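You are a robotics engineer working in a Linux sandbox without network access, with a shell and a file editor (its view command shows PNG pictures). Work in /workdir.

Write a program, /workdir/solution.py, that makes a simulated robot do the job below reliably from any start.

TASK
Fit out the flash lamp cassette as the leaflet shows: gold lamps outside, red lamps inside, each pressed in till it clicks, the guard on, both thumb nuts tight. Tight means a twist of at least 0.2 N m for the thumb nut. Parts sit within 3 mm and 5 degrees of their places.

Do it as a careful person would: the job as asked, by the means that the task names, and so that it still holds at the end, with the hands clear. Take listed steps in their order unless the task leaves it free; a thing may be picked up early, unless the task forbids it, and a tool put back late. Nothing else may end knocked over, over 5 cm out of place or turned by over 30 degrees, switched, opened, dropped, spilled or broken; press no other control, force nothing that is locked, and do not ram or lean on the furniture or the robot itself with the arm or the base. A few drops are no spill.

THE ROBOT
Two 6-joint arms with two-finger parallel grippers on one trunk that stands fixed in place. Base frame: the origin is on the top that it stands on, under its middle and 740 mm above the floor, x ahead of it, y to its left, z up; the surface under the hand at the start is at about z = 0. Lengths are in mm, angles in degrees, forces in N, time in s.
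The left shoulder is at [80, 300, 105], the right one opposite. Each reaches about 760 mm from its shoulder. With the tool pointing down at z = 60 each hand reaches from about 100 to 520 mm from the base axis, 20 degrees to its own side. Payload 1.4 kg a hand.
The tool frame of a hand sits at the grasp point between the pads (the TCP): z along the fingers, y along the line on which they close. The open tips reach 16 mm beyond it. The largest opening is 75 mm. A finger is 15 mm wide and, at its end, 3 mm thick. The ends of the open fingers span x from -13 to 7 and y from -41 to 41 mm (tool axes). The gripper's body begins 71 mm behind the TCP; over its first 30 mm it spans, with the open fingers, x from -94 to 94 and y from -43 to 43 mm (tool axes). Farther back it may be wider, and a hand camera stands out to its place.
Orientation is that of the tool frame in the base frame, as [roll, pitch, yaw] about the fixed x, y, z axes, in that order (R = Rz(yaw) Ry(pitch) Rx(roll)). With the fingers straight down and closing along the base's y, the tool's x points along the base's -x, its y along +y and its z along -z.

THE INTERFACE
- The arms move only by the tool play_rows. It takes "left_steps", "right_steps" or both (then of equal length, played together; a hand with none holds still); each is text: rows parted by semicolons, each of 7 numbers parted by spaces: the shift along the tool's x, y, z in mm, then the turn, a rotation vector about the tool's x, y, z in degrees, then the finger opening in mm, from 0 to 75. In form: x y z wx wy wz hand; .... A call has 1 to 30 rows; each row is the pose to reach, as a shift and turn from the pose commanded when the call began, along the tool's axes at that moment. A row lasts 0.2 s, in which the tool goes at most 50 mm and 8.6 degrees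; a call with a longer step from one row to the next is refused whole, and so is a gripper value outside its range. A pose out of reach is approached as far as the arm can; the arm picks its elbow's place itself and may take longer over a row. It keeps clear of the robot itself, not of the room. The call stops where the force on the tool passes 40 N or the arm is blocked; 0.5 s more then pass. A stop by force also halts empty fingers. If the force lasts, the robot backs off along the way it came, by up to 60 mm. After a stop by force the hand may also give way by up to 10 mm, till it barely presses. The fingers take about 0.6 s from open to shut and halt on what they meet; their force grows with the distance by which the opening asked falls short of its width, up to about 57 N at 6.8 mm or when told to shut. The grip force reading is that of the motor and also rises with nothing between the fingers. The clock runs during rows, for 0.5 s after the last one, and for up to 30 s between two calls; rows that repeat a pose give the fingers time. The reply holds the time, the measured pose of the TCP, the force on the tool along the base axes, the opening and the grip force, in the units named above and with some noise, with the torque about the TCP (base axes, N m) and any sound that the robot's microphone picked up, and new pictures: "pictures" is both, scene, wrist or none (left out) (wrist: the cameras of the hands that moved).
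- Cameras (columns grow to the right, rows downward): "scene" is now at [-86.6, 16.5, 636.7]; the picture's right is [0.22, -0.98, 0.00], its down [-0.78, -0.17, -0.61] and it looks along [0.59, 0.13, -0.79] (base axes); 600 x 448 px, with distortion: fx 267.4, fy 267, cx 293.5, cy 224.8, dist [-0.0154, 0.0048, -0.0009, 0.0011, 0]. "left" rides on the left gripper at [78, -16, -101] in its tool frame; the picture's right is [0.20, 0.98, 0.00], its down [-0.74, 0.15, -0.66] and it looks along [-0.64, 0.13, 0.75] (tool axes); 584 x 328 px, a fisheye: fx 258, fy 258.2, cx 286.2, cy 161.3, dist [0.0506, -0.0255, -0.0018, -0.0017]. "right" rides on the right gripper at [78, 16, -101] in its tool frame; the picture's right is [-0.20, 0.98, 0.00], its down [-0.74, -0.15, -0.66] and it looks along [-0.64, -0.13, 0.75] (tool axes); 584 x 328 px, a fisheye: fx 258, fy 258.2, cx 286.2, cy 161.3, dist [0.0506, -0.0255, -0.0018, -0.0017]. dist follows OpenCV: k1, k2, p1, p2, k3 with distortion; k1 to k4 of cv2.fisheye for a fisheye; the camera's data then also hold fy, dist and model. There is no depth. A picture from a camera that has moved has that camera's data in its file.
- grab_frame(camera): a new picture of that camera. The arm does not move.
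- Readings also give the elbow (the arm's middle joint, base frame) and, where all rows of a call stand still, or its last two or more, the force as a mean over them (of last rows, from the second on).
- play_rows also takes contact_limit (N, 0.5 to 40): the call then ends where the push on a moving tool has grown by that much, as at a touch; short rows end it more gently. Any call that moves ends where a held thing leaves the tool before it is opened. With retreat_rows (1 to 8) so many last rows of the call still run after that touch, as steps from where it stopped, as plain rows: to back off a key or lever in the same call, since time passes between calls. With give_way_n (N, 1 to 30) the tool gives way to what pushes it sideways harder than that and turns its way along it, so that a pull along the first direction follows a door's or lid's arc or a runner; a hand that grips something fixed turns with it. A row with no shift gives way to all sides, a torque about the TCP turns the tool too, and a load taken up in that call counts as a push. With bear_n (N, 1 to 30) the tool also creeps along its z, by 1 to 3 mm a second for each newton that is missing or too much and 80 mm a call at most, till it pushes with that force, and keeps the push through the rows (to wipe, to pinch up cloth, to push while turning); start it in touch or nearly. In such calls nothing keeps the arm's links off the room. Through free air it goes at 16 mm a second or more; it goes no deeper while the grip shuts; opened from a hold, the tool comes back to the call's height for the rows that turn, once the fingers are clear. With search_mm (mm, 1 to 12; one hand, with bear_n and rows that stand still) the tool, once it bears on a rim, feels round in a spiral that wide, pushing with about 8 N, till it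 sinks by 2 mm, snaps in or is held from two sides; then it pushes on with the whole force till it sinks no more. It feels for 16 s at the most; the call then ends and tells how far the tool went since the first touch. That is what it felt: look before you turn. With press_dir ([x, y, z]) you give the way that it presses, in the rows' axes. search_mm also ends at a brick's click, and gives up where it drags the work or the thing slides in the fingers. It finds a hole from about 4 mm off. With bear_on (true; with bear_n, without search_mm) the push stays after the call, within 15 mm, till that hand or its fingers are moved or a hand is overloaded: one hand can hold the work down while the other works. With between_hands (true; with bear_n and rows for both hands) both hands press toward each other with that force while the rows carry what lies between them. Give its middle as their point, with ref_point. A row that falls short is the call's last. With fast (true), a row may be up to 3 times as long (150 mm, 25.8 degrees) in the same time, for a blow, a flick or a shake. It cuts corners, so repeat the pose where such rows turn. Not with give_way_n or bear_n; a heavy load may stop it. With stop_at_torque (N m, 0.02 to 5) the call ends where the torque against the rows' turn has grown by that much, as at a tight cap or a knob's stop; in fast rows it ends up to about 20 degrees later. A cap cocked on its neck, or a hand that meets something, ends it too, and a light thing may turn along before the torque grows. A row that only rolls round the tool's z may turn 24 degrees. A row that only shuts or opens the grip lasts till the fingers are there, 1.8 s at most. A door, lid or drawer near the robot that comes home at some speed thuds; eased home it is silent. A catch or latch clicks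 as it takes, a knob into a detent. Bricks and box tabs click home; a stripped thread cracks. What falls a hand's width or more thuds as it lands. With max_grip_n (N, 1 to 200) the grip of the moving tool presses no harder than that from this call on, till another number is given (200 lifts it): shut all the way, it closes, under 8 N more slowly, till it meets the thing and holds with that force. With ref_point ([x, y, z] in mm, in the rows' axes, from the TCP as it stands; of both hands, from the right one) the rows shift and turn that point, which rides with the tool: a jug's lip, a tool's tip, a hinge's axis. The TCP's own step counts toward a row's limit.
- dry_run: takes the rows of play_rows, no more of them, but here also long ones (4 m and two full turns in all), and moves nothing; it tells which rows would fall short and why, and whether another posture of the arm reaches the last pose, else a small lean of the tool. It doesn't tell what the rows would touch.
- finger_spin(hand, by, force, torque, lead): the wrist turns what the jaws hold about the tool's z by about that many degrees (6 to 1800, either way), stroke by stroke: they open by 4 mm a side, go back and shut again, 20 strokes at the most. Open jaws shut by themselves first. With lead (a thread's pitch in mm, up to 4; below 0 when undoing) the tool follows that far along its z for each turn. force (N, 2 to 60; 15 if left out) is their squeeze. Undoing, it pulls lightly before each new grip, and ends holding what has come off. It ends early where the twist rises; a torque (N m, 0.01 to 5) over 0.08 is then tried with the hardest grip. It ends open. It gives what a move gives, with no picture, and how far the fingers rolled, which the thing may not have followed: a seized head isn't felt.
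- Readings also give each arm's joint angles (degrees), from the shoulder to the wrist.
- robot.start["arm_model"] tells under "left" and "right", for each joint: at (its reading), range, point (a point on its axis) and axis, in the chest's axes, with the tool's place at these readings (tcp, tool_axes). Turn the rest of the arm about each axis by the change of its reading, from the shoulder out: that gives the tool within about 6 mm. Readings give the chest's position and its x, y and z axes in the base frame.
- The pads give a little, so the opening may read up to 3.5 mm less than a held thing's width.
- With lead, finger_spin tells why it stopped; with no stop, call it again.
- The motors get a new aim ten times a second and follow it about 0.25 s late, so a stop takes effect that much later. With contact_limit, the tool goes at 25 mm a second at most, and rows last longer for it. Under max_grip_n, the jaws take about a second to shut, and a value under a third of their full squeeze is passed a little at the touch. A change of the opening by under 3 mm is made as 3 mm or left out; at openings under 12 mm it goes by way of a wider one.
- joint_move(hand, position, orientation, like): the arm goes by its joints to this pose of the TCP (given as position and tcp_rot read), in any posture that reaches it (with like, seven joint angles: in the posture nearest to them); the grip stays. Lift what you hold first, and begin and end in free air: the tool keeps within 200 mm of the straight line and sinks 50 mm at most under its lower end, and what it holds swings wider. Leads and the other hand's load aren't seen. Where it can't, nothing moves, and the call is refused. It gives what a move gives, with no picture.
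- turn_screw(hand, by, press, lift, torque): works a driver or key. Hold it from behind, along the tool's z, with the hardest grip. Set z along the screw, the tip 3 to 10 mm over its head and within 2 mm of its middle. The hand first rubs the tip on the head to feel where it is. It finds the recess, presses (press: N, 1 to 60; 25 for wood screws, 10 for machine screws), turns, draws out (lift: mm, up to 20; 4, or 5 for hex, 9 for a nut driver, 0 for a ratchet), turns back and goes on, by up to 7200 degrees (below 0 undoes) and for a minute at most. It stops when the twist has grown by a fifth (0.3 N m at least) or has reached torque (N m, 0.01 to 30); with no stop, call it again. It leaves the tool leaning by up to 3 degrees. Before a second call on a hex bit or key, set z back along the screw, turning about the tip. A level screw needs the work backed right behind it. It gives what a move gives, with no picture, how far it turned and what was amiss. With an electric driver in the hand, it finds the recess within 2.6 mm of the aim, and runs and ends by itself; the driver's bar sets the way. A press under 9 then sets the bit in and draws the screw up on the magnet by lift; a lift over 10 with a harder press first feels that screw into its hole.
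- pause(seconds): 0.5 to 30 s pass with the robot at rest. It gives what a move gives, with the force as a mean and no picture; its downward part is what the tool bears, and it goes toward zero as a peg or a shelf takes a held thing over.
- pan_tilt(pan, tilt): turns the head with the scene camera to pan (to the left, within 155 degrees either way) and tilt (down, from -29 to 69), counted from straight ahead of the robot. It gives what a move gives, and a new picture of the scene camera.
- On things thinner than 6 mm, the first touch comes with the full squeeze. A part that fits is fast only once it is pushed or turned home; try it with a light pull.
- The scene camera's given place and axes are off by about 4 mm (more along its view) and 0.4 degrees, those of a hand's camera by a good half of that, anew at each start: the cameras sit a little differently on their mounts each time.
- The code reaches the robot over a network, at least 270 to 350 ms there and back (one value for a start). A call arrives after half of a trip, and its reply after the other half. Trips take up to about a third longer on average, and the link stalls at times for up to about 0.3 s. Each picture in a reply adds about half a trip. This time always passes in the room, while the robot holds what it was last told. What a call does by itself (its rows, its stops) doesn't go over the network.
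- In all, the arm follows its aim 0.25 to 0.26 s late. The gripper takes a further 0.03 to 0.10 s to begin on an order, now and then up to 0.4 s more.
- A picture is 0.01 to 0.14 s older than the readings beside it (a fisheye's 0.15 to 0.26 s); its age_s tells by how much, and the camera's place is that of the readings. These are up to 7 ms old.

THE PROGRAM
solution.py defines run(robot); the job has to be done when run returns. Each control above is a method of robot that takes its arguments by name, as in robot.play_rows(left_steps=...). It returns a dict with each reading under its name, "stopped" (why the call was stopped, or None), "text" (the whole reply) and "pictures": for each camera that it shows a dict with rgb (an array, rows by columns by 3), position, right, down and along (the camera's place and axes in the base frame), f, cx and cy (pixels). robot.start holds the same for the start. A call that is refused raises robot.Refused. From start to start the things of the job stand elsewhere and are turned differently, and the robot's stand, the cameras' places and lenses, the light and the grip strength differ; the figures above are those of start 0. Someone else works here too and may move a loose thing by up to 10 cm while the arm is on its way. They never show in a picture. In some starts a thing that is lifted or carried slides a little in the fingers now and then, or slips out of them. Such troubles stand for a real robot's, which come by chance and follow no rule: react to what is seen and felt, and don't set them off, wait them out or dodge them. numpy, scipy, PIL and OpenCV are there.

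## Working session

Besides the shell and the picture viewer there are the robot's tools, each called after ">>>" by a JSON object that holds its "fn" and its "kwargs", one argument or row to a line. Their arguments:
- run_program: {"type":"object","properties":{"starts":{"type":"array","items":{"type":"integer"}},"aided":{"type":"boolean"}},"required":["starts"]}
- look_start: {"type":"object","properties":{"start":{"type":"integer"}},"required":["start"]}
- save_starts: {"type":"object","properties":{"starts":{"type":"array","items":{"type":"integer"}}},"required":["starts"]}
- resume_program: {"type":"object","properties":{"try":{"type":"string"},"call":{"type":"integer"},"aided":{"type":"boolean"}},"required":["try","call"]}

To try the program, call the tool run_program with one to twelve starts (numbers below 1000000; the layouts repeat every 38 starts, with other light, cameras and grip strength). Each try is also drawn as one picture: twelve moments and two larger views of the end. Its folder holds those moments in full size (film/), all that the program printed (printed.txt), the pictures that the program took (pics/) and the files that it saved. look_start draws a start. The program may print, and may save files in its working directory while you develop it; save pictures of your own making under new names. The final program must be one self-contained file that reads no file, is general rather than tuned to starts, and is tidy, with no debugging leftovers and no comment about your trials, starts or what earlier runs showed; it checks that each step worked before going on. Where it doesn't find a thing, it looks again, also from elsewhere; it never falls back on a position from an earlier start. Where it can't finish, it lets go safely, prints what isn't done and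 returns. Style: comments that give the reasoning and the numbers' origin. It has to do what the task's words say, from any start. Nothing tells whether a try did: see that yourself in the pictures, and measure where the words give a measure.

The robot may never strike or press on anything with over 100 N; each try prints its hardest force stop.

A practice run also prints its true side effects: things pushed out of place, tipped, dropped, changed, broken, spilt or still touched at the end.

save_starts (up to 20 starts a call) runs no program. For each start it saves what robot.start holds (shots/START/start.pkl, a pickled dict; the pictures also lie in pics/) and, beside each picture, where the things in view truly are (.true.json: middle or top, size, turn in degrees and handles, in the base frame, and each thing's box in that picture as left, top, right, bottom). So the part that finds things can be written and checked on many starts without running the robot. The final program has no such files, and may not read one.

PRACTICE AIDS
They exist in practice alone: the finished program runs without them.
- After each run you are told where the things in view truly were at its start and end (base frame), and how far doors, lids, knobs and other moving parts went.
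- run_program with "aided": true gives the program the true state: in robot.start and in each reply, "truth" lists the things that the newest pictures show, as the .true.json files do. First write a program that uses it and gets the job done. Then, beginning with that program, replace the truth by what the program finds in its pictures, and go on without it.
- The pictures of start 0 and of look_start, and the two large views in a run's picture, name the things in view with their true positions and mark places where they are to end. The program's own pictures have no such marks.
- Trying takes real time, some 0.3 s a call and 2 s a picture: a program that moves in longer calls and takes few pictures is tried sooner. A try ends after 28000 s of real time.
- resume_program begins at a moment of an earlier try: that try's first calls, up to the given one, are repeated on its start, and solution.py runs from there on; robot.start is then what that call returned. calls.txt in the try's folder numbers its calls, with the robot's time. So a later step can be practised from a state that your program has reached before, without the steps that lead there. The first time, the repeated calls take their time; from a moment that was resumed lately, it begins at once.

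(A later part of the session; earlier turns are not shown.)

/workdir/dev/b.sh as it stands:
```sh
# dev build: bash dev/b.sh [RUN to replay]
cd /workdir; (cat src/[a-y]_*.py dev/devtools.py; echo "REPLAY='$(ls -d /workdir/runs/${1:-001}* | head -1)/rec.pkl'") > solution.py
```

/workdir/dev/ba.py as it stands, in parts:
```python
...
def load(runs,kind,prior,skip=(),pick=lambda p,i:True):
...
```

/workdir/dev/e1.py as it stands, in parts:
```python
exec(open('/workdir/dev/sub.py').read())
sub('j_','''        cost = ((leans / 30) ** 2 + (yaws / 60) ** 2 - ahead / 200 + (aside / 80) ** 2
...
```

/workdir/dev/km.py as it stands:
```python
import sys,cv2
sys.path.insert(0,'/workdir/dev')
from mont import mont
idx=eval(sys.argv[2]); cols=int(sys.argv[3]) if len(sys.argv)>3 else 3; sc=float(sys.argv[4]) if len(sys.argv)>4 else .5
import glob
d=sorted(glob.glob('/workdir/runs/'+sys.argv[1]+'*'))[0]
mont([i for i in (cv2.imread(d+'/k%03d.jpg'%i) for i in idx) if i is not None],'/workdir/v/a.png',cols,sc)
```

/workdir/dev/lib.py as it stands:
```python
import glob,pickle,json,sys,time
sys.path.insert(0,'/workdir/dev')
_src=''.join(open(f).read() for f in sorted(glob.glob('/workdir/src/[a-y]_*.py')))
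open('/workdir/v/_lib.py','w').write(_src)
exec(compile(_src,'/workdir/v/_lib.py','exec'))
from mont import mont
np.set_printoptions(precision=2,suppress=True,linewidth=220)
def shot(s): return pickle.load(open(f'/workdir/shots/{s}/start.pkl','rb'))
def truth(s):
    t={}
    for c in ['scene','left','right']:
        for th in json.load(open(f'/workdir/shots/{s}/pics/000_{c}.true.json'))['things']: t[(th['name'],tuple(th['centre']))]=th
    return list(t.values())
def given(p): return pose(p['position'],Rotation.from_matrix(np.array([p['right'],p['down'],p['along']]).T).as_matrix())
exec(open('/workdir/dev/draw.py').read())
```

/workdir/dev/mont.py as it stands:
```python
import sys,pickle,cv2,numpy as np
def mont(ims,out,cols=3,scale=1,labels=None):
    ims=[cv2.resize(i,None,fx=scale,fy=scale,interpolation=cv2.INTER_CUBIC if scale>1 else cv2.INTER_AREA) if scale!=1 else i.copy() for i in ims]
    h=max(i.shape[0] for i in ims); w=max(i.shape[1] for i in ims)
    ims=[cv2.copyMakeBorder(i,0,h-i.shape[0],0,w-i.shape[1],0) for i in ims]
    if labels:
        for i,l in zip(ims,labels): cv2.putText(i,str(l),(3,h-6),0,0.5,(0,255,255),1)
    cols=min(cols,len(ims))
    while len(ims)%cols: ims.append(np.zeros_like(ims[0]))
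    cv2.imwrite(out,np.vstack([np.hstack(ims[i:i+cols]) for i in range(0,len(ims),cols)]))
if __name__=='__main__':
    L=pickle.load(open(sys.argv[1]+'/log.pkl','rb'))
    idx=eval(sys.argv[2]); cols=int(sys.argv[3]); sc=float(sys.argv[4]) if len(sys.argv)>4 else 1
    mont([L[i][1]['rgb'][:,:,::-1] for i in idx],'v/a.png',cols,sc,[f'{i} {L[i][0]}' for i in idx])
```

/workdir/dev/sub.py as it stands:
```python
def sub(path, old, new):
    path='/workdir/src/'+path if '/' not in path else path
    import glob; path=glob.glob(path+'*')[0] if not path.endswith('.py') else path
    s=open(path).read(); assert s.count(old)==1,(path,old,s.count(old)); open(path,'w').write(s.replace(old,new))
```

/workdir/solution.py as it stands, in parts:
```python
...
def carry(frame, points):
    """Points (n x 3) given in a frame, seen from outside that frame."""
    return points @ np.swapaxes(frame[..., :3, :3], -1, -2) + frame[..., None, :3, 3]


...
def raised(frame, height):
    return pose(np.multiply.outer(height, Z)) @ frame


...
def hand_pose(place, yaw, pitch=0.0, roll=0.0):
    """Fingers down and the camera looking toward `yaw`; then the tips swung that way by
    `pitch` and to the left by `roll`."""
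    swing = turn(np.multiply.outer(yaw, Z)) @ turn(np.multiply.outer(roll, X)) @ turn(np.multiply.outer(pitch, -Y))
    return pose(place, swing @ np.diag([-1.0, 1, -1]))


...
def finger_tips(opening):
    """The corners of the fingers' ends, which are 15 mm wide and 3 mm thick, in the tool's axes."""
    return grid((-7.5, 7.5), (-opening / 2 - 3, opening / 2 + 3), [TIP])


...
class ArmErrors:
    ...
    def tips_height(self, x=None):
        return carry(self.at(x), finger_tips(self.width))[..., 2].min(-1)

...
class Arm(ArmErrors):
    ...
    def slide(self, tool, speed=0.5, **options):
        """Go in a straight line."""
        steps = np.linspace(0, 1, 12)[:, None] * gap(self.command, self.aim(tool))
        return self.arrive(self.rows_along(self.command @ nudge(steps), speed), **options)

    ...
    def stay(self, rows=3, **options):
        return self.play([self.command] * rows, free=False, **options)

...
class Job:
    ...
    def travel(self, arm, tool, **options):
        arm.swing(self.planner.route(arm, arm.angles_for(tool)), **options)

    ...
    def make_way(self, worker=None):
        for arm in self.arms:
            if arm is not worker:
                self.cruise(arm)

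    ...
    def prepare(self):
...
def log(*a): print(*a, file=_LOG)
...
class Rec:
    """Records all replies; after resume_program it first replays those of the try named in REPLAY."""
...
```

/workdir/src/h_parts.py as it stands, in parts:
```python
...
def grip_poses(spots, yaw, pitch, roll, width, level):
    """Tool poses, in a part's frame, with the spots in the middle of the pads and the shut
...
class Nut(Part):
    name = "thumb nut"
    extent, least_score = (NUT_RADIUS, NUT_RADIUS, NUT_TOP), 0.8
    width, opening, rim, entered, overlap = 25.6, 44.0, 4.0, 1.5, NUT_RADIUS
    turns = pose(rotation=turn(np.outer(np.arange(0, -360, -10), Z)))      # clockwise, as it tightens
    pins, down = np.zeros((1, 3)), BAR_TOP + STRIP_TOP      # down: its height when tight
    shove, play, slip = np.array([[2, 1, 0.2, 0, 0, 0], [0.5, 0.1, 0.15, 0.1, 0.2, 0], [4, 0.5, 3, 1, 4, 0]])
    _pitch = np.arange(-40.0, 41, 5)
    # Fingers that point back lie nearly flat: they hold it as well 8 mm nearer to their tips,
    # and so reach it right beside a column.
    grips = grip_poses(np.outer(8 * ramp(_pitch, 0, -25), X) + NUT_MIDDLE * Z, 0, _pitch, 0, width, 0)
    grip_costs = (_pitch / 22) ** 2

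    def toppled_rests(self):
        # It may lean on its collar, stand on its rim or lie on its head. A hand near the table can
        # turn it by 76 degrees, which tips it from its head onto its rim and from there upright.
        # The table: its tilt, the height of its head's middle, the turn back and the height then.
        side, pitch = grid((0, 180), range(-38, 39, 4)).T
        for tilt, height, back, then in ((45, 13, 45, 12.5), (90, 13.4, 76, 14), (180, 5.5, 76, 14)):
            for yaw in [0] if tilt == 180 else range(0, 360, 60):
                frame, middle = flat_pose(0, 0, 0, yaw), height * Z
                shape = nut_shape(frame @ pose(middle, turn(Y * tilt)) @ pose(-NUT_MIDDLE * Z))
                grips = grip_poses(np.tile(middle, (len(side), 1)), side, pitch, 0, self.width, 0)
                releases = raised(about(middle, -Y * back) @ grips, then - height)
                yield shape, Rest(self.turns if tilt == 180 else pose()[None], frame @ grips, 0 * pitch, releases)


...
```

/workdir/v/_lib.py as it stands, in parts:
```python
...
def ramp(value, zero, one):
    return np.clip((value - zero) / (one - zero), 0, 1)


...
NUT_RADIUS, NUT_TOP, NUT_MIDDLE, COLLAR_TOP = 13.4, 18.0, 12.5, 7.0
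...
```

```bash
cd /workdir; python3 dev/sm.py 042 | cut -c1-700; grep -h "pull rise" runs/042_*/log.txt | tr '\n' ' '; echo; grep -n -B4 "^TROUBLE" runs/042_start2{34,41,26,27}/log.txt | cut -c14-190 | grep -v "pic \|tips at"
```

```text
042_start226 tips -1.1..4.5 reL(0.0) z1/2 c1@15 | reR(0.0) z3/5 c1@15 | reR(0.0) z2/3 c1@18 | goL(0.0) !![the gold lamp has slipped out of the fingers]@195 goR>(2.3) goR>(1.8) goL(0.0) z1/3 c1@12 | goR(0.0) z1/3 c1@18 | guL(2.0) z-1/-0 | nuR(0.1) z-1 t0.42 | nuL(0.0) z-0 t0.42 |
042_start227 tips -1.2..0.6 reR(0.0) reR(0.0) !![the red lamp has slipped out of the fingers]@75 reR(0.0) z2/1 c1@15 | reR(0.4) z1/1 c1@18 | reR(0.1) z3/2 c1@15 | goR(0.0) z2/4 c1@21 | goR(0.0) z2/6 z2/4 c1@21 | guL(0.0) !![the guard has slipped out of the fingers]@348 guL>(1.9) guL(0.0) !![the guard has slipped out of the fingers]@395 guL(0.0) !![the guard has slipped out of the fingers]@424 guL(0.1) z-0/-0 | nuL(0.0) z-1 t0.42 | x x x x nuL>(2.5) nuL(0.1) z-0 t0.32 |
042_start228 tips -0.8..0.9 reL(0.0) z2/2 c1@18 | reL(0.1) z2/0 c1@18 | reR(0.6) z2/3 c1@15 | goL(0.0) z2/2 c1@21 | goL(0.2) z3/0 c1@18 | guL(2.0) z-0/0 | nuL(0.2) z-1 t0.34 | x x nuL(0.8) z-0 t0.39 |
042_start229 tips -0.7..1.2 reL(0.0) z1/2 c1@15 | reL(0.0) z2/2 c1@9 | reL(0.1) z1/2 c1@9 | goL(0.2) z3/5 c1@18 | goR(0.3) z2/0 c1@12 | guL(2.0) z-1/-0 | nuL(0.0) z-2 t0.39 | nuL(0.0) z2 z1 t0.38 |
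042_start234 tips -1.1..4.9 reR(0.0) z2/3 c1@18 | reR(0.0) !![the red lamp has slipped out of the fingers]@100 reR>(1.7) reR(0.0) z2/3 c1@24 | reR(0.0) z2/4 c1@12 | goL(0.0) z0/2 c1@18 | goR(0.0) !![the gold lamp has slipped out of the fingers]@280 goR>(1.6) goR>(1.6) goR(0.0) z2/2 c1@12 | guL(2.0) guL(2.0) z-1/-0 | nuL>(5.7) nuL(3.7) z-1 t0.31 | nuL(0.0) z-1 t0.41 |
042_start238 tips -0.9..4.1 reL(0.0) z2/2 c1@15 | reR(0.0) z2/2 c1@15 | reR(0.4) !![the red lamp has slipped out of the fingers]@149 reR(0.2) !![the red lamp has slipped out of the fingers]@170 reR>(3.6) reR>(1.7) reL(0.0) z1/3 c1@21 | goR(0.0) z2/1 c1@21 | goR(0.0) !![the gold lamp has slipped out of the fingers]@329 goR(0.0) z1/1 c1@15 | guL(0.0) z-1/-0 | nuL(2.0) z-1 t0.47 | x nuL>(4.3) !![the left arm was stopped in row 5 (left hand): the force on the tool passed its limit at 40 N (the readings are from after the stop); the commanded pose is now the measured one]@735 nuL(0.2) z-1 t0.45 |
042_start241 tips -1.3..0.4 reR(0.1) z1/2 c1@21 | reR(0.0) z2/2 c1@21 | reR(0.0) z2/2 c1@18 | goR(0.0) z2/2 c1@18 | goR(0.0) z1/2 c1@15 | guL(2.0) !![the guard has slipped out of the fingers]@282 guL(0.1) z-0/-0 | nuL(0.0) z-1 t0.46 | nuL(3.2) z-1 t0.39 |
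042_start262 tips -1.5..0.5 reR(0.0) z2/3 c1@21 | reR(0.0) z2/4 c1@21 | reR(0.0) z2/3 c1@21 | goR(0.0) z2/4 c1@21 | goR(0.0) z2/2 c1@15 | guL(2.2) z0/-1 | nuL(0.2) z-2 t0.47 | nuR(3.7) z-0 t0.31 |
pull rise 0.9 pull rise 0.8 pull rise 0.7 pull rise 0.5 pull rise 0.7 pull rise 1.1 pull rise 0.7 pull rise 1.1 pull rise 0.7 pull rise 0.8 pull rise 0.5 pull rise 10.1 pull rise 0.6 pull rise 0.8 pull rise 0.9 pull rise 0.8 pull rise 0.9 
t234/log.txt-99-  [ 144.0] r  5 [ 531.  -276.4   36.7] F [-0.1 -0.4 -2.1] w 11.2 g 56 tw -0.00    
t234/log.txt-100-  [ 145.8] r  5 [ 530.8 -276.9   93.9] F [ 0.7 -0.6  0.4] w 0.0 g 42 tw -0.03  stopped in row 4 (right hand): the held thing left the tool; the commanded pose i
t234/log.txt:101:TROUBLE the red lamp has slipped out of the fingers

t234/log.txt-278-  [ 414.5] r  5 [ 459.6 -352.8   36.6] F [ 2.   0.3 -1.9] w 11.2 g 56 tw -0.00    
t234/log.txt-279-  [ 416.4] r  5 [ 458.7 -352.3   91.3] F [-1.1  0.8 -1.8] w 11.2 g 56 tw -0.00    
t234/log.txt-280-  [ 418.4] r 18 [ 429.3 -292.6  106.9] F [-0.7 -0.2 -0.5] w 0.0 g 42 tw 0.00  stopped in row 4 (right hand): the held thing left the tool; the commanded pose is
t234/log.txt:281:TROUBLE the gold lamp has slipped out of the fingers

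t241/log.txt-281-  [ 430.7] l  5 [411.8 288.7  37.3] F [-0.6 -0.  -2.3] w 13.3 g 57 tw 0.02    
t241/log.txt-282-  [ 432.4] l  5 [412.9 288.5  66.2] F [ 0.7 -0.2 -0.3] w 0.0 g 44 tw -0.03  stopped in row 2 (left hand): the held thing left the tool; the commanded pose is no
t241/log.txt:283:TROUBLE the guard has slipped out of the fingers

t226/log.txt-194-  [ 289.7] l  5 [ 230.  -114.2   36.5] F [-0.9  1.7 -1.9] w 10.8 g 60 tw 0.02    
t226/log.txt-195-  [ 291.2] l  5 [ 231.3 -112.7   95.6] F [-2.5  4.4 -2. ] w 0.0 g 46 tw -0.01  stopped in row 5 (left hand): the held thing left the tool; the commanded pose is
t226/log.txt:196:TROUBLE the gold lamp has slipped out of the fingers

t227/log.txt-72-  [  86.6] r  3 [ 201.8 -320.4   16.4] F [ 0.1 -0.3  1.3] w 11.2 g 51 tw 0.02    
t227/log.txt-75-  [  88.5] r  5 [ 200.8 -315.7   40.7] F [ 0.3 -0.7 -1.6] w 0.0 g 38 tw 0.02  stopped in row 5 (right hand): the held thing left the tool; the commanded pose is 
t227/log.txt:76:TROUBLE the red lamp has slipped out of the fingers

t227/log.txt-346-  [ 491.5] l  5 [394.4 518.5  32.5] F [ 0.6  0.8 -4.4] w 13.8 g 50 tw 0.04    
t227/log.txt-347-  [ 493.4] l  5 [393.6 519.4  94.7] F [-1.7 -1.1 -3.8] w 13.8 g 51 tw 0.03    
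t227/log.txt-348-  [ 496.1] l 13 [413.7 242.5 107.2] F [-0.5  0.2  0.2] w 0.0 g 40 tw 0.01  stopped in row 7 (left hand): the held thing left the tool; the commanded pose is now
t227/log.txt:349:TROUBLE the guard has slipped out of the fingers

t227/log.txt-394-  [ 547.3] l  5 [ 209.2 -128.9   32.7] F [-1.2  1.8 -4.2] w 13.8 g 51 tw -0.01    
t227/log.txt-395-  [ 548.8] l  5 [ 206.4 -120.5  102.8] F [ 0.6 -0.6 -1.1] w 0.0 g 39 tw -0.03  stopped in row 5 (left hand): the held thing left the tool; the commanded pose is
t227/log.txt:396:TROUBLE the guard has slipped out of the fingers

t227/log.txt-423-  [ 565.8] l  5 [ 205.5 -115.3   30. ] F [-0.4  0.1 -5.1] w 13.8 g 51 tw 0.01    
t227/log.txt-424-  [ 567.3] l  5 [ 206.2 -116.6  104. ] F [ 0.3 -0.3 -1.5] w 0.0 g 40 tw -0.02  stopped in row 5 (left hand): the held thing left the tool; the commanded pose is
t227/log.txt:425:TROUBLE the guard has slipped out of the fingers
```

```bash
cd /workdir && n=$(grep -n "TROUBLE the left arm" runs/042_start238/log.txt | cut -d: -f1); sed -n "$((n-42)),$((n+22))p" runs/042_start238/log.txt | cut -c1-190
```

```text
  [1050.7] l 17 [ 82.8 140.  147.1] F [ 1.5 -1.3  1.6] w 74.9 g 0 tw -0.02    
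spot [130. 145.  10.]
  pic 139 sweep  | 
  [1054.6] l 14 [292.2 441.5 140. ] F [-2.8 -2.1 -2.5] w 74.9 g 0 tw 0.00    
spot [350. 475.  10.]
  pic 140 sweep  | 
  [1056.9] l  6 [289.8 350.1 142.8] F [1.6 0.8 0.6] w 74.9 g 0 tw -0.02    
spot [350. 365.  10.]
  pic 141 sweep  | 
  [1059.3] l  6 [285.7 264.8 143.4] F [1.4 0.3 0.8] w 74.9 g 0 tw 0.00    
spot [350. 255.  10.]
  pic 142 sweep  | 
  [1062.0] l  8 [302.8  81.1 136.6] F [-2.4  2.8 -2.2] w 74.9 g 0 tw -0.00    
spot [350.  35.  10.]
  pic 143 sweep  | 
  [1066.4] l 16 [227.4 533.4 132.6] F [0.6 0.8 0.4] w 74.9 g 0 tw -0.01    
  [1069.2] r 10 [ 290.6 -294.5  141.9] F [ 2.3 -1.   1.3] w 74.5 g 0 tw 0.04    
spot [ 350. -295.   10.]
  pic 144 sweep  | 
  [1072.4] r 10 [ 231.  -547.5  135. ] F [-1.4  2.4 -1.5] w 74.5 g 0 tw 0.02    
  [1075.7] l 12 [178.7 211.5 144.5] F [1.2 0.8 0.8] w 74.9 g 0 tw -0.02    
spot [240. 255.  10.]
  pic 145 sweep  | 
  [1080.8] l 15 [174.1 357.1 103.2] F [ 0.9 -0.8  0.9] w 74.9 g 0 tw -0.01    
hints nut 1.00
find nut 1.00 shape 0 35
  pic 146 find nut 1.00/35 | nut [139 329   9]/161/0 err [-8.8 -2.5 -0. ]
  [1083.3] l  3 [174.2 356.7 102.9] F [-0.1 -0.   0.4] w 44.1 g 0 tw 0.02    
  refused row 5 of 5 + 1 spare 5 [132.3 331.3  17.8] [1.8]
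PLAN nut left RELAY cost 4.3 {'_pitch': -40.0} [130.2 326.5] -> [280. 220.] 0
  [1090.2] l 16 [140.8 343.5  36.4] F [ 0.2 -0.7  0.1] w 44.1 g 0 tw -0.03    
  pic 147 see nut 1.00/50 | nut [139 329   9]/161/0 err [-9.6 -2.3 -0. ]
  [1094.1] l 14 [134.4 334.1  21. ] F [ 1.9  3.1 10.7] w 43.7 g 0 tw -0.02    
  [1095.8] l  3 [133.3 333.4  21.6] F [-0.2  2.4 10.5] w 25.0 g 54 tw 0.09    
  tips at 4.1
  pic 148 see nut 1.00/34 | nut [138 329  10]/161/0 err [-8.3 -1.3 -1. ]
  [1097.9] l  5 [141.4 345.8  39.9] F [ 0.7 -0.1 -1.6] w 25.0 g 54 tw 0.02    
  [1099.8] l  5 [167.5 361.7  94.9] F [ 0.2  1.  -0.8] w 25.0 g 54 tw -0.01    
  [1106.7] l 30 [277.9 166.4 111.2] F [ 0.3 -4.3  1.7] w 25.0 g 54 tw -0.05    
  [1108.4] l  4 [275.4 218.3 102.1] F [ 0.4 -2.3  0.7] w 25.0 g 54 tw -0.01    
  [1110.3] l  5 [263.3 208.1  37.3] F [1.  0.7 0.8] w 25.0 g 54 tw -0.03    
  [1112.1] l  6 [271.5 215.1  21.2] F [-1.   0.  -0.9] w 25.0 g 54 tw 0.01  stopped in row 5 (left hand): the force on the tool passed its limit at 40 N (the readings  
TROUBLE the left arm was stopped in row 5 (left hand): the force on the tool passed its limit at 40 N (the readings are from after the stop); the commanded pose is now the measured one
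  [1115.4] l 12 [271.8 215.8  31.2] F [-0.3 -1.  -1.3] w 25.0 g 55 tw 0.01    
pull rise 10.1
  [1117.3] l  5 [258.2 210.3  47.3] F [ 0.8 -0.5 -1.8] w 25.0 g 54 tw -0.02    
  [1119.2] l  5 [255.9 211.   96.8] F [ 0.4  0.3 -2.3] w 25.0 g 54 tw -0.01    
  [1125.3] l 26 [198.7 273.3 104.7] F [ 2.6 -0.6  0.5] w 25.0 g 54 tw 0.03    
  [1127.4] l  6 [179.1 278.4  36.8] F [-0.  -0.5  0.6] w 25.0 g 54 tw -0.01    
  [1129.5] l  6 [168.7 279.8  20.6] F [ 5.5 -0.3  8.5] w 25.0 g 54 tw -0.04    
  [1131.6] l  3 [168.1 279.9  22.1] F [-0.  -0.2  0.6] w 44.1 g 0 tw -0.00    
  [1133.5] l  5 [183.4 279.3  39.5] F [-0.9 -0.1 -0.9] w 44.1 g 0 tw 0.02    
  [1135.5] l  5 [182.6 279.2  91.3] F [-0.3  0.3 -1.1] w 44.1 g 0 tw 0.02    
  [1138.2] l  9 [190.9 254.  108.8] F [1.3 0.7 0.7] w 74.9 g 0 tw -0.03    
hints nut 1.00
find nut 1.00 shape 0 35
  pic 149 find nut 1.00/35 | nut [170 279   9]/104/0 err [-8.6  0.1 -0. ]
  [1140.8] l  3 [191.  254.  108.5] F [ 0.7 -0.4  0.6] w 44.1 g 0 tw -0.01    
PLAN nut left home cost 0.2 {'_pitch': -5.0} [161.4 279.1] -> [355.1 146.4] 190.0
  [1145.2] l 13 [160.7 279.   42.4] F [ 1.6  0.3 -0.7] w 44.1 g 0 tw 0.02    
  pic 150 see nut 1.00/50 | nut [170 279   9]/104/0 err [-8.7  0.5 -0.1]
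  [1149.1] l 14 [159.2 277.9  17.7] F [0.9 0.8 5.7] w 44.1 g 0 tw 0.01    
  [1150.8] l  3 [160.6 277.   17.6] F [ 1. -0.  6.] w 25.7 g 54 tw 0.01    
  tips at 0.5
  pic 151 see nut 1.00/32 | nut [171 278   9]/105/0 err [-8.3  0.4 -0. ]
```

```bash
cd /workdir && python3 - <<'E'
import pickle
f=open('runs/042_start238/rec.pkl','rb')
while True:
    try: r=pickle.load(f)
    except EOFError: break
    t=r[1].get('time',0)
    if r[0]=='play_rows' and 1110<t<1113: print(r[2]); print(r[1]['text'][:1100]); print()
E
grep -n "1110\.\|1112\.\|1108\." runs/042_start238/calls.txt | cut -c1-150; python3 dev/km.py 042_start238 "[146,147,148,149]" 2 0.6
```

```text
{'pictures': 'none', 'left_steps': '-14.38 1.58 9.86 -0.05 -0.13 0.00 0.00; -43.29 0.35 29.52 -0.02 -0.31 0.03 0.00; -57.53 -2.83 39.20 0.00 -0.35 0.05 0.00; -57.53 -2.83 39.20 0.00 -0.35 0.05 0.00; -57.53 -2.83 39.20 0.00 -0.35 0.05 0.00'}
time: 1110.3
left_position: [262.7, 195.6, 40.4]
left_tcp_rot: [175.2, -39.6, 32.8]
left_force: [0.0, -0.1, 0.2]
left_mean force: [0.99, 0.72, 0.8]
left_torque: [0.0, 0.04, -0.03]
left_gripper_width: 25.0
left_grasp_force: 53.8
left_joint angles: [65.1, -7.6, 0.0, 148.6, 39.3, 129.9, -83.7]
left_elbow: [54.0, 313.0, 367.0]
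right_position: [230.9, -545.0, 135.7]
right_tcp_rot: [-179.6, 9.9, 125.4]
right_force: [-0.8, 0.4, -0.3]
right_mean force: [-0.29, 0.65, -0.03]
right_torque: [0.02, 0.03, 0.01]
right_gripper_width: 74.5
right_grasp_force: 0.2
right_joint angles: [-54.8, 6.3, 0.0, 94.6, 69.2, 90.3, -0.2]
right_elbow: [87.9, -339.9, 367.1]
left joints allow a turn about the tool's z of: [30.0, -220.0]
chest position: [0.0, -0.1, 105.0]
chest axes: [[1.0, 0.0, 0.0], [0.0, 1.0, 0.0], [0.0, 0.0, 1.0]]
head pan, tilt: [-33.5, 59.2]

{'pictures': 'none', 'left_steps': '-0.39 -0.49 4.72 0.02 0.07 0.02 0.00; -1.17 -1.46 14.16 0.07 0.20 0.05 0.00; -1.95 -2.43 23.60 0.11 0.34 0.09 0.00; -2.33 -2.91 28.32 0.14 0.41 0.10 0.00; -2.33 -2.91 28.32 0.14 0.41 0.10 0.00; -2.33 -2.91 28.32 0.14 0.41 0.10 0.00'}
time: 1112.1
left_position: [271.2, 202.6, 24.6]
left_tcp_rot: [175.1, -39.8, 32.8]
left_force: [-1.0, 0.0, -0.9]
left_torque: [-0.01, 0.02, 0.01]
left_gripper_width: 25.0
left_grasp_force: 54.0
left_joint angles: [62.0, -5.9, 0.0, 152.0, 31.4, 130.0, -87.9]
left_elbow: [57.1, 305.9, 368.0]
right_position: [230.7, -545.0, 135.7]
right_tcp_rot: [-179.6, 9.9, 125.4]
right_force: [0.6, 0.0, 0.6]
right_torque: [0.01, 0.02, -0.02]
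right_gripper_width: 74.5
right_grasp_force: 0.0
right_joint angles: [-54.9, 6.3, 0.0, 94.7, 69.2, 90.3, -0.3]
right_elbow: [87.9, -339.9, 367.1]
left joints allow a turn about the tool's z of: [20.0, -230.0]
chest position: [0.0, -0.1, 105.0]
chest axes: [[1.0, 0.0, 0.0], [0.0, 1.0, 0.0], [0.0, 0.0, 1.0]]
head pan, tilt: [-33.5, 59.2]
stops so far: 1, the hardest at 40 N
stopped in row 5 (left hand): the force on the tool passed its limit at 40 N (the readings are from after the stop); the commanded pose is now the measured one

381:381 1108.4 s play_rows
382:382 1110.3 s play_rows
383:383 1112.1 s play_rows
```

View /workdir/v/a.png

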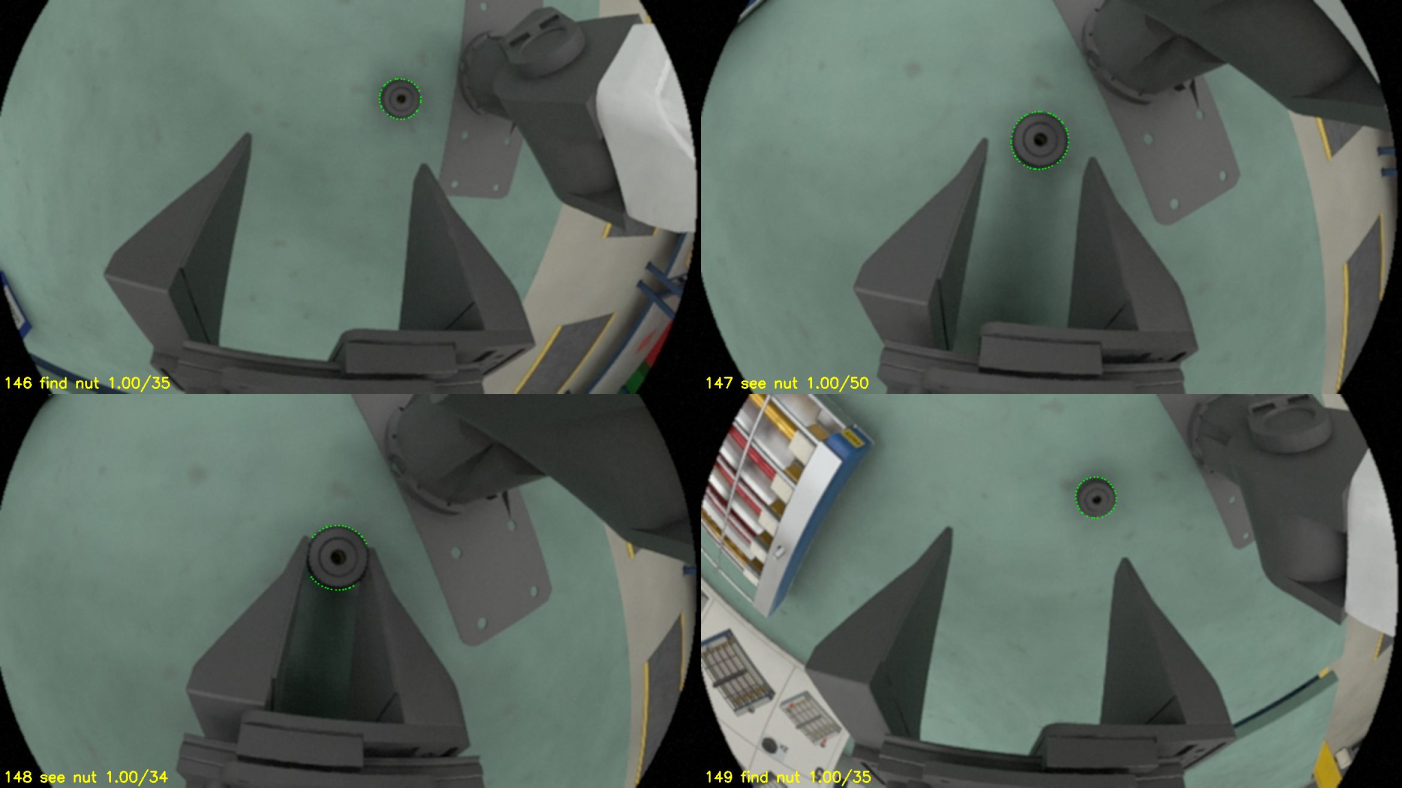

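```bash
cd /workdir && cat > dev/x13.py <<'E'

def run(robot):
    robot = Rec(robot); job = Job(robot); job.prepare(); arm = job.arms[0]; job.make_way(arm)
    log(arm.linkage.limits.T)
    for pitch in (-40, -30):
        tool = hand_pose(np.array([271., 215, 0]), 32.8 + 180, pitch)
        low = -carry(tool, finger_tips(25.6))[:, 2].min()
        job.travel(arm, raised(tool, 100), opening=25.6); job.travel(arm, raised(tool, low + 14), settle=True)
        log('pitch', pitch, arm.angles)
        for h in (10, 6, 4, 2, 0, -2, -4, -6, -8):
            arm.slide(raised(tool, low + h), speed=0.25, free=False, may_stop=True); arm.stay(may_stop=True)
            log('   h', h, 'tips %.1f' % arm.tips_height(), 'torque', np.array(arm.reply['left_torque']) * 100)
            if h == -4:
                p = robot.pan_tilt(pan=35, tilt=62)['pictures']['scene']['rgb']; cv2.imwrite('s%d.png' % -pitch, p[:, :, ::-1])
        arm.slide(raised(tool, 100))
E
bash dev/b.sh 022; cat dev/x13.py >> solution.py
```

```text
(no output)
```

>>> {"fn": "run_program", "kwargs": {
  "starts": [226],
  "aided": true
}}

```text
start 226: the program ran to its end; ended at 130 s after 53 calls; force stops 0; side effects: none; picture: runs/043_start226/film.png
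truly, at the start (base frame, mm): lamp cassette middle [398.0, 82.0, 27.0], turned -96.0 degrees; lamp guard middle [404.0, 409.0, 10.0], turned -98.0 degrees; quartz lamp middle [232.0, -169.0, 9.0], turned -93.0 degrees; quartz lamp middle [155.0, -116.0, 9.0], turned 97.0 degrees; quartz lamp middle [292.0, -224.0, 9.0], turned -85.0 degrees; quartz lamp middle [518.0, -273.0, 9.0], turned -94.0 degrees; quartz lamp middle [406.0, -208.0, 9.0], turned -81.0 degrees; thumb nut middle [244.0, 314.0, 9.0], turned -43.0 degrees; thumb nut middle [245.0, 5.0, 9.0], turned -68.0 degrees; parts bin middle [669.0, -460.0, 38.0], turned -86.0 degrees; leaflet middle [668.0, 15.0, 133.0], turned -92.0 degrees; terminal block middle [616.0, 659.0, 12.0], turned 95.0 degrees
truly, at the end (base frame, mm): lamp cassette middle [398.0, 82.0, 27.0], turned -96.0 degrees; lamp guard middle [404.0, 409.0, 10.0], turned -98.0 degrees; quartz lamp middle [232.0, -169.0, 9.0], turned -93.0 degrees; quartz lamp middle [155.0, -116.0, 9.0], turned 97.0 degrees; quartz lamp middle [292.0, -224.0, 9.0], turned -85.0 degrees; quartz lamp middle [518.0, -273.0, 9.0], turned -94.0 degrees; quartz lamp middle [406.0, -208.0, 9.0], turned -81.0 degrees; thumb nut middle [244.0, 314.0, 9.0], turned -43.0 degrees; thumb nut middle [245.0, 5.0, 9.0], turned -68.0 degrees; terminal block middle [616.0, -458.0, 12.0], turned 98.0 degrees; leaflet middle [668.0, 15.0, 133.0], turned -92.0 degrees
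```

```bash
cd /workdir && sed -n '/^\[\[/,$p' runs/043_start226/log.txt | grep -v " l  [4-6] " | cut -c1-110
```

```text
[[-148.  -88.   28.  -88.    2. -118.]
 [ 173.  118.  175.   88.  178.  118.]]
  [  56.3] l 29 [270.7 217.8  99.4] F [ 0.8 -0.9 -0.2] w 26.0 g 0 tw 0.03    
  [  59.7] l 13 [271.5 213.   32.8] F [-0.1  1.1  0.3] w 26.0 g 0 tw -0.01    
pitch -40 [ 58.7  -4.  148.2  37.9 130.8 -89.1]
  [  62.8] l  3 [270.7 213.   28.1] F [0.3 0.  0.8] w 26.0 g 0 tw 0.02    
   h 10 tips 10.6 torque [1. 2. 4.]
  [  66.1] l  3 [270.8 213.7  24. ] F [-0.5  0.1  0.4] w 26.0 g 0 tw -0.00    
   h 6 tips 6.5 torque [1. 1. 1.]
  [  69.2] l  3 [270.6 214.   21.8] F [-0.3 -0.   0.9] w 26.0 g 0 tw -0.04    
   h 4 tips 4.3 torque [ 3. -1. -4.]
  [  72.4] l  3 [270.9 214.   20.8] F [-0.3  0.1  2.9] w 25.9 g 0 tw -0.02    
   h 2 tips 3.3 torque [-24.  30.  -6.]
  [  75.5] l  3 [270.9 213.6  20.7] F [-1.6  2.9  7.3] w 25.8 g 0 tw -0.07    
   h 0 tips 3.2 torque [-56.  63. -20.]
  [  78.7] l  3 [271.2 213.7  20.8] F [-3.1  3.4 11.1] w 25.7 g 0 tw -0.15    
   h -2 tips 3.3 torque [-86.  99. -33.]
  [  81.8] l  3 [271.2 213.7  20.8] F [-3.   2.9 12.2] w 25.7 g 0 tw -0.17    
   h -4 tips 3.3 torque [-93. 112. -35.]
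  [  86.7] l  3 [271.3 213.2  21. ] F [-4.8  4.3 15.7] w 25.4 g 0 tw -0.18    
   h -6 tips 3.4 torque [-145.  131.  -64.]
  [  89.8] l  3 [271.4 213.1  21.2] F [-5.7  4.1 18.6] w 25.4 g 0 tw -0.30    
   h -8 tips 3.6 torque [-164.  165.  -77.]
  [  92.3] l  8 [272.8 214.2  98.4] F [ 0.  -1.1 -1.5] w 26.0 g 0 tw -0.02    
  [  97.6] l 13 [271.6 215.5  33.2] F [-0.3  0.9 -0.4] w 26.0 g 0 tw -0.02    
pitch -30 [ 52.3  -9.6 146.   41.8 120.3 -96.3]
  [ 100.8] l  3 [271.7 214.6  31. ] F [0.1 0.1 0.3] w 26.0 g 0 tw -0.03    
   h 10 tips 13.0 torque [ 1.  5. -1.]
  [ 104.0] l  3 [271.5 214.   27.3] F [0.1 0.2 0.5] w 26.0 g 0 tw -0.03    
   h 6 tips 9.2 torque [ 2. -3. -3.]
  [ 107.1] l  3 [271.5 213.8  23.4] F [0.  0.3 0.6] w 26.0 g 0 tw -0.00    
   h 4 tips 5.3 torque [-1.  3.  0.]
  [ 110.2] l  3 [270.2 213.6  22.1] F [0.6 0.3 0.9] w 26.0 g 0 tw -0.07    
   h 2 tips 4.0 torque [ 6.  1. -5.]
  [ 113.2] l  3 [270.9 212.8  21. ] F [0.6 0.  0.8] w 26.0 g 0 tw -0.03    
   h 0 tips 2.9 torque [ 2.  0. -3.]
  [ 116.3] l  3 [270.7 213.5  18. ] F [-0.3  0.1  2.1] w 26.0 g 0 tw 0.00    
   h -2 tips -0.0 torque [-5.  4. -1.]
  [ 119.5] l  3 [271.  213.9  17.8] F [-2.  -0.1  4.9] w 25.9 g 0 tw -0.04    
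   h -4 tips -0.2 torque [-12.  11.  -7.]
  [ 124.1] l  3 [270.9 214.   17.7] F [-2.   0.3  5. ] w 25.9 g 0 tw -0.04    
   h -6 tips -0.3 torque [-9. 14. -4.]
  [ 127.1] l  3 [271.1 214.1  17.6] F [-4.7 -0.6  7.8] w 25.8 g 0 tw -0.00    
   h -8 tips -0.4 torque [-12.  10.  -3.]
  [ 129.6] l  8 [273.2 215.8 101.1] F [-1.1 -0.2 -1.4] w 26.0 g 0 tw 0.01    
```

```bash
cd /workdir && grep -h "^PLAN nut.*_pitch': -[34]" runs/0{26,29,32,38,39,41,42}_*/log.txt | cut -c1-90 | sort | head -30; cat dev/fake2.py | head -60; python3 - <<'E'
import glob,json,numpy as np
R=[]
for s in range(38):
    t={}
    for c in ['scene','left','right']:
        try:
            for th in json.load(open(f'/workdir/shots/{s}/pics/000_{c}.true.json'))['things']: t[(th['name'],tuple(th['centre']))]=th
        except FileNotFoundError: pass
    for th in t.values():
        if th['name']=='thumb nut': R.append((round(np.hypot(th['centre'][0]-80,th['centre'][1]-300)),s,th['centre'][:2]))
print(sorted(R)[:10])
E
```

```text
PLAN nut left RELAY cost 3.3 {'_pitch': -30.0} [106.5 410.6] -> [240. 320.] 0
PLAN nut left RELAY cost 4.2 {'_pitch': -40.0} [123.3 328.2] -> [260. 220.] 0
PLAN nut left RELAY cost 4.2 {'_pitch': -40.0} [127.5 329. ] -> [260. 220.] 0
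PLAN nut left RELAY cost 4.3 {'_pitch': -40.0} [130.2 326.5] -> [280. 220.] 0
PLAN nut left RELAY cost 4.4 {'_pitch': -40.0} [118.8 359.5] -> [280. 300.] 0
# kinematic stand-in with stubbed vision: checks logic, reach and clearances on all layouts
import os; os.chdir('/workdir/v')
exec(open('/workdir/dev/lib.py').read()); exec(open('/workdir/dev/devtools.py').read())
R=Rotation
class Fake:
    class Refused(Exception): pass
    def __init__(s,n):
        s.start=shot(n); s.st=dict(s.start); s.st['stopped']=None; s.st['text']=''; s.n=0; s.turned=0; s.pics=0; s.worst=(99,); s.room=(99,)
    def play_rows(s,pictures='none',**k):
        s.st['stopped']=None; s.st['heard']='snap' if k.get('left_steps',k.get('right_steps')).count(';')==2 else None; s.pics+=pictures!='none'
        for side in ('left','right'):
            if side+'_steps' in k:
                rows=np.array([[float(v) for v in r.split()] for r in k[side+'_steps'].split(';')]); assert len(rows)<=30 and np.isfinite(rows).all()
                P=nudge(np.r_[np.zeros((1,6)),rows[:,:6]]); d=gap(P[:-1],P[1:]); m=3 if k.get('fast') else 1
                assert length(d[:,:3]).max()<=50*m and length(d[:,3:]).max()<=8.6*m,(d,k)
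                T=pose(s.st[side+'_position'],R.from_euler('xyz',s.st[side+'_tcp_rot'],degrees=True).as_matrix())@P
                arm=s.job.arms[side=='right']; room=arm.linkage.room(arm.linkage.solve(T[1:])).min(); s.room=min(s.room,(round(room),s.st['time']))
                cl=s.job.bench.clearance(carry(T,arm.body)).min(); s.worst=min(s.worst,(round(cl),round(s.st['time'])))
                if 'stop_at_torque' in k:
                    s.turned+=length(d[:,3:]).sum()
                    if s.turned>2200: s.st['stopped']='torque'; T=T[:3]; Nut.down=50
                T=T[-1]; s.st[side+'_position']=list(T[:3,3]); s.st[side+'_tcp_rot']=list(R.from_matrix(T[:3,:3]).as_euler('xyz',degrees=True))
                s.st[side+'_gripper_width']=rows[-1,6] or s.part.width
                s.st[side+'_torque']=[0,0,.5 if s.turned>2200 else .05]
                s.st['time']+=len(rows)*.2+.9
        s.n+=1; return dict(s.st)
    def __getattr__(s,n): return lambda **k: dict(s.st)
EXTRA={10:[(139,329)],21:[(133,365)],28:[(135,345)]}
for n in map(int,sys.argv[1:]) if sys.argv[1:] else range(38):
    f=Fake(n); job=f.job=Job(f); B=job.bench; T=truth(n); t0=time.time(); W=[]
    p=f.start['pictures']['scene']; C=given(p); B.chart(View(p,lambda x:C,None),C); k=0
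    pts=B.cells; B.bare[:]=(pts[...,0]>110)&(pts[...,0]<600)
    for t in T:
        if t['name']=='lamp cassette': B.cassette.put(flat_pose(*t['centre'][:2],0,t['yaw']),np.zeros(6))
        if t['name']=='leaflet': B.leaflet=flat_pose(*t['centre'][:2],0,t['yaw']+180)@pose([0,96,0])
        kind={'quartz lamp':'lamp','lamp guard':'guard','thumb nut':'nut'}.get(t['name'])
        if kind=='lamp': kind=['red','gold'][k%2]; k+=1
        if kind: W.append(Sighting(kind,1,flat_pose(*t['centre'][:2],SORTS[kind].level,t['yaw'])))
    for e in EXTRA.get(n,[]): W.append(Sighting('nut',1,flat_pose(*e,0,0)))
    def stock(p): B.loose=list(W)
    job.estimate.learn=lambda *a:None; job.take_stock=stock; job.see=lambda arm,things,**k:things; job.find=lambda *a,**k:True
    g,l=job.grip,job.lay_down
    def grip(part,plan):
        W.remove(min(W,key=lambda w:apart(w.frame,plan.source))) if 0 else W.pop(int(np.argmin([apart(w.frame,plan.source) for w in W]))); return g(part,plan)
    def lay(part,arm,tool): l(part,arm,tool); W.append(Sighting(part.kind,1,part.at()))
    job.grip,job.lay_down=grip,lay
    try:
        job.prepare()
        for part in job.parts: f.part=part; f.turned=0; job.fit(part)
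        job.make_way(); res='ok'
    except Trouble as e: res=str(e)
    print(n,res,'calls',f.n,'time %.0f'%f.st['time'],'pics',f.pics,'clear',f.worst,'room',f.room,'cpu %.0f'%(time.time()-t0),flush=True)
[(73, 16, [153.0, 303.0]), (76, 7, [145.0, 260.0]), (80, 35, [156.0, 275.0]), (81, 0, [161.0, 306.0]), (82, 3, [128.0, 234.0]), (84, 20, [151.0, 255.0]), (92, 27, [141.0, 231.0]), (97, 8, [141.0, 225.0]), (98, 31, [177.0, 284.0]), (101, 5, [165.0, 246.0])]
```

```bash
cd /workdir && python3 - <<'E'
exec(open('/workdir/dev/sub.py').read())
sub('h_', '''    # and so reach it right beside a column.
    grips = grip_poses(np.outer(8 * ramp(_pitch, 0, -25), X) + NUT_MIDDLE * Z, 0, _pitch, 0, width, 0)
''', '''    # and so reach it right beside a column. At the flattest, the gripper's body meets the table 3.5 mm before them.
    grips = raised(grip_poses(np.outer(8 * ramp(_pitch, 0, -25), X) + NUT_MIDDLE * Z, 0, _pitch, 0, width, 0),
                   3.5 * (_pitch == -40))
''')
E
n=$(grep -n "^PLAN guard" runs/042_start234/log.txt | head -1 | cut -d: -f1); sed -n "$((n-2)),$((n+16))p" runs/042_start234/log.txt | cut -c1-150; echo; sed -n 55,76p runs/042_start227/log.txt | cut -c1-150; grep -B4 -A1 "tips at 4" runs/042_start2{26,34}/log.txt | cut -c14-160
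```

```text
  pic 069 find guar 1.00/315 | guar [327 367  10]/78/0 err [-10.7   2.3  -0. ]
  [ 566.7] l  3 [277.2 389.1  99.1] F [0.3 0.4 0. ] w 39.6 g 0 tw 0.04    
PLAN guard left home cost 2.0 {'_pitch': 10.0, '_roll': 0.0, '_back': 0.0} [316.3 369.4] -> [402.2  13.2] 0.0
  [ 571.0] l 13 [306.7 370.6  41.4] F [-3.2 -0.3 -0.5] w 39.6 g 0 tw 0.01    
  pic 070 see guar 0.01/412 | guar [391 393  10]/80/0 err [-74.7 -23.7  -0. ]
  [ 573.1] l  5 [299.8 369.7  64.5] F [ 0.1 -0.1 -2.1] w 39.6 g 0 tw 0.01    
  [ 574.8] l  4 [299.  369.5  91.9] F [ 0.2 -0.5 -1.5] w 39.6 g 0 tw 0.03    
  [ 576.5] l  4 [259.7 381.9  99.7] F [2.4 0.  0.9] w 74.8 g 0 tw 0.00    
hints guard 0.59 0.51
find guard 0.98 shape 0 180
find guard 0.98 shape 0 180
  pic 071 find guar 0.98/187 | guar [391 393  10]/80/0 err [-11.5   5.1   0. ]
  [ 578.8] l  3 [258.7 381.8  99.7] F [ 0.4 -0.1  0.1] w 39.6 g 0 tw -0.01    
PLAN guard left home cost 2.0 {'_pitch': 10.0, '_roll': 0.0, '_back': 0.0} [379.5 398.1] -> [402.2  13.2] 0.0
  [ 583.2] l 14 [370.6 399.3  43. ] F [-1.1  0.4 -1.2] w 39.6 g 0 tw -0.02    
  pic 072 see guar 0.95/407 | guar [391 393  10]/80/0 err [-11.2   5.3   0. ]
  [ 587.2] l 14 [375.2 400.   18.1] F [0.8 0.5 2.1] w 39.6 g 0 tw 0.01    
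  [ 588.9] l  3 [375.8 399.6  18.1] F [-0.6 -0.2  2.2] w 13.7 g 56 tw -0.01    
  tips at 0.5

find red 0.96 shape 0 114
  pic 009 find red 0.97/124 | red [ 235 -298    9]/-70/0 err [-4.2 -1.2 -0. ]
  [  64.5] r  3 [ 207.5 -204.3   99.9] F [ 0.5 -0.5 -0.2] w 29.4 g 0 tw -0.00    
PLAN red right home cost 0.0 {'_pitch': 10.0, '_roll': 0.0, '_back': 42.0} [ 230.8 -299.2] -> [342.1 112.7] 0.0
  [  68.6] r 13 [ 213.6 -251.5   41.8] F [ 1.2 -0.5  0.3] w 29.4 g 0 tw -0.03    
  pic 010 see red 0.00/169 | red [ 219 -364    9]/-70/0 err [11.8 64.8 -0. ]
  [  70.7] r  5 [ 211.1 -248.4   65. ] F [-0.1 -0.5 -1.9] w 29.4 g 0 tw 0.02    
  [  72.3] r  4 [ 211.  -248.7   92.3] F [-0.4  0.4 -1.9] w 29.4 g 0 tw -0.01    
  [  74.2] r  5 [ 196.9 -202.9  100.2] F [-0.7 -1.2 -1.4] w 74.9 g 0 tw 0.03    
hints red 0.98
find red 0.99 shape 0 88
  pic 011 find red 0.99/91 | red [ 219 -364    9]/-70/0 err [-4.1 -0.2 -0. ]
  [  76.8] r  3 [ 197.2 -202.4  100.5] F [-0.  -0.6 -0.8] w 30.2 g 0 tw 0.01    
PLAN red right home cost 0.0 {'_pitch': 10.0, '_roll': 0.0, '_back': 42.0} [ 214.9 -364.2] -> [342.1 113.1] 0.0
  [  81.1] r 14 [ 198.2 -315.1   42.3] F [-0.7  0.3  0.3] w 30.2 g 0 tw 0.01    
  pic 012 see red 0.98/167 | red [ 219 -364    9]/-70/0 err [-4.1 -0.2  0. ]
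  [  85.0] r 14 [ 201.3 -320.6   16.5] F [-1.3 -0.1  1.7] w 30.2 g 0 tw 0.03    
  [  86.6] r  3 [ 201.8 -320.4   16.4] F [ 0.1 -0.3  1.3] w 11.2 g 51 tw 0.02    
  tips at -1.2
  pic 013 see red 0.93/91 | red [ 221 -364    9]/-71/0 err [-3.9 -0.1  0. ]
  [  88.5] r  5 [ 200.8 -315.7   40.7] F [ 0.3 -0.7 -1.6] w 0.0 g 38 tw 0.02  stopped in row 5 (right hand): the held thing left the tool; the command
TROUBLE the red lamp has slipped out of the fingers
t226/log.txt-  [ 316.2] r 17 [ 260.4 -190.6   42.3] F [1.1 0.7 0.3] w 30.4 g 0 tw -0.02    
t226/log.txt-  pic 044 see gold 0.98/181 | gold [ 250 -150    8]/-96/90 err [-5.5 -1.9  1. ]
t226/log.txt-  [ 320.1] r 14 [ 253.4 -185.8   23.4] F [ 0.8 -1.   6.5] w 30.2 g 0 tw 0.02    
t226/log.txt-  [ 321.7] r  3 [ 250.5 -186.2   23.6] F [ 1.  -0.8  4.8] w 9.5 g 61 tw 0.05    
t226/log.txt:  tips at 4.5
t226/log.txt-  pic 045 see gold 0.96/97 | gold [ 249 -150    8]/-96/90 err [-4.6 -1.9  1. ]

t234/log.txt-  [ 156.7] r 16 [ 509.  -304.4   42.7] F [-0.2 -0.1  0.8] w 30.3 g 0 tw 0.01    
t234/log.txt-  pic 022 see red 0.94/179 | red [ 552 -327    8]/-50/90 err [-3.1  7.4  1. ]
t234/log.txt-  [ 160.6] r 14 [ 518.3 -302.    23.6] F [-3.3 -0.7  3.8] w 30.4 g 0 tw 0.02    
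t234/log.txt-  [ 162.3] r  3 [ 519.7 -301.7   24.1] F [-2.7 -0.4  2. ] w 9.9 g 56 tw -0.02    
t234/log.txt:  tips at 4.9
t234/log.txt-  pic 023 see red 0.94/93 | red [ 553 -327    8]/-50/90 err [-4.5  7.7  1. ]
```

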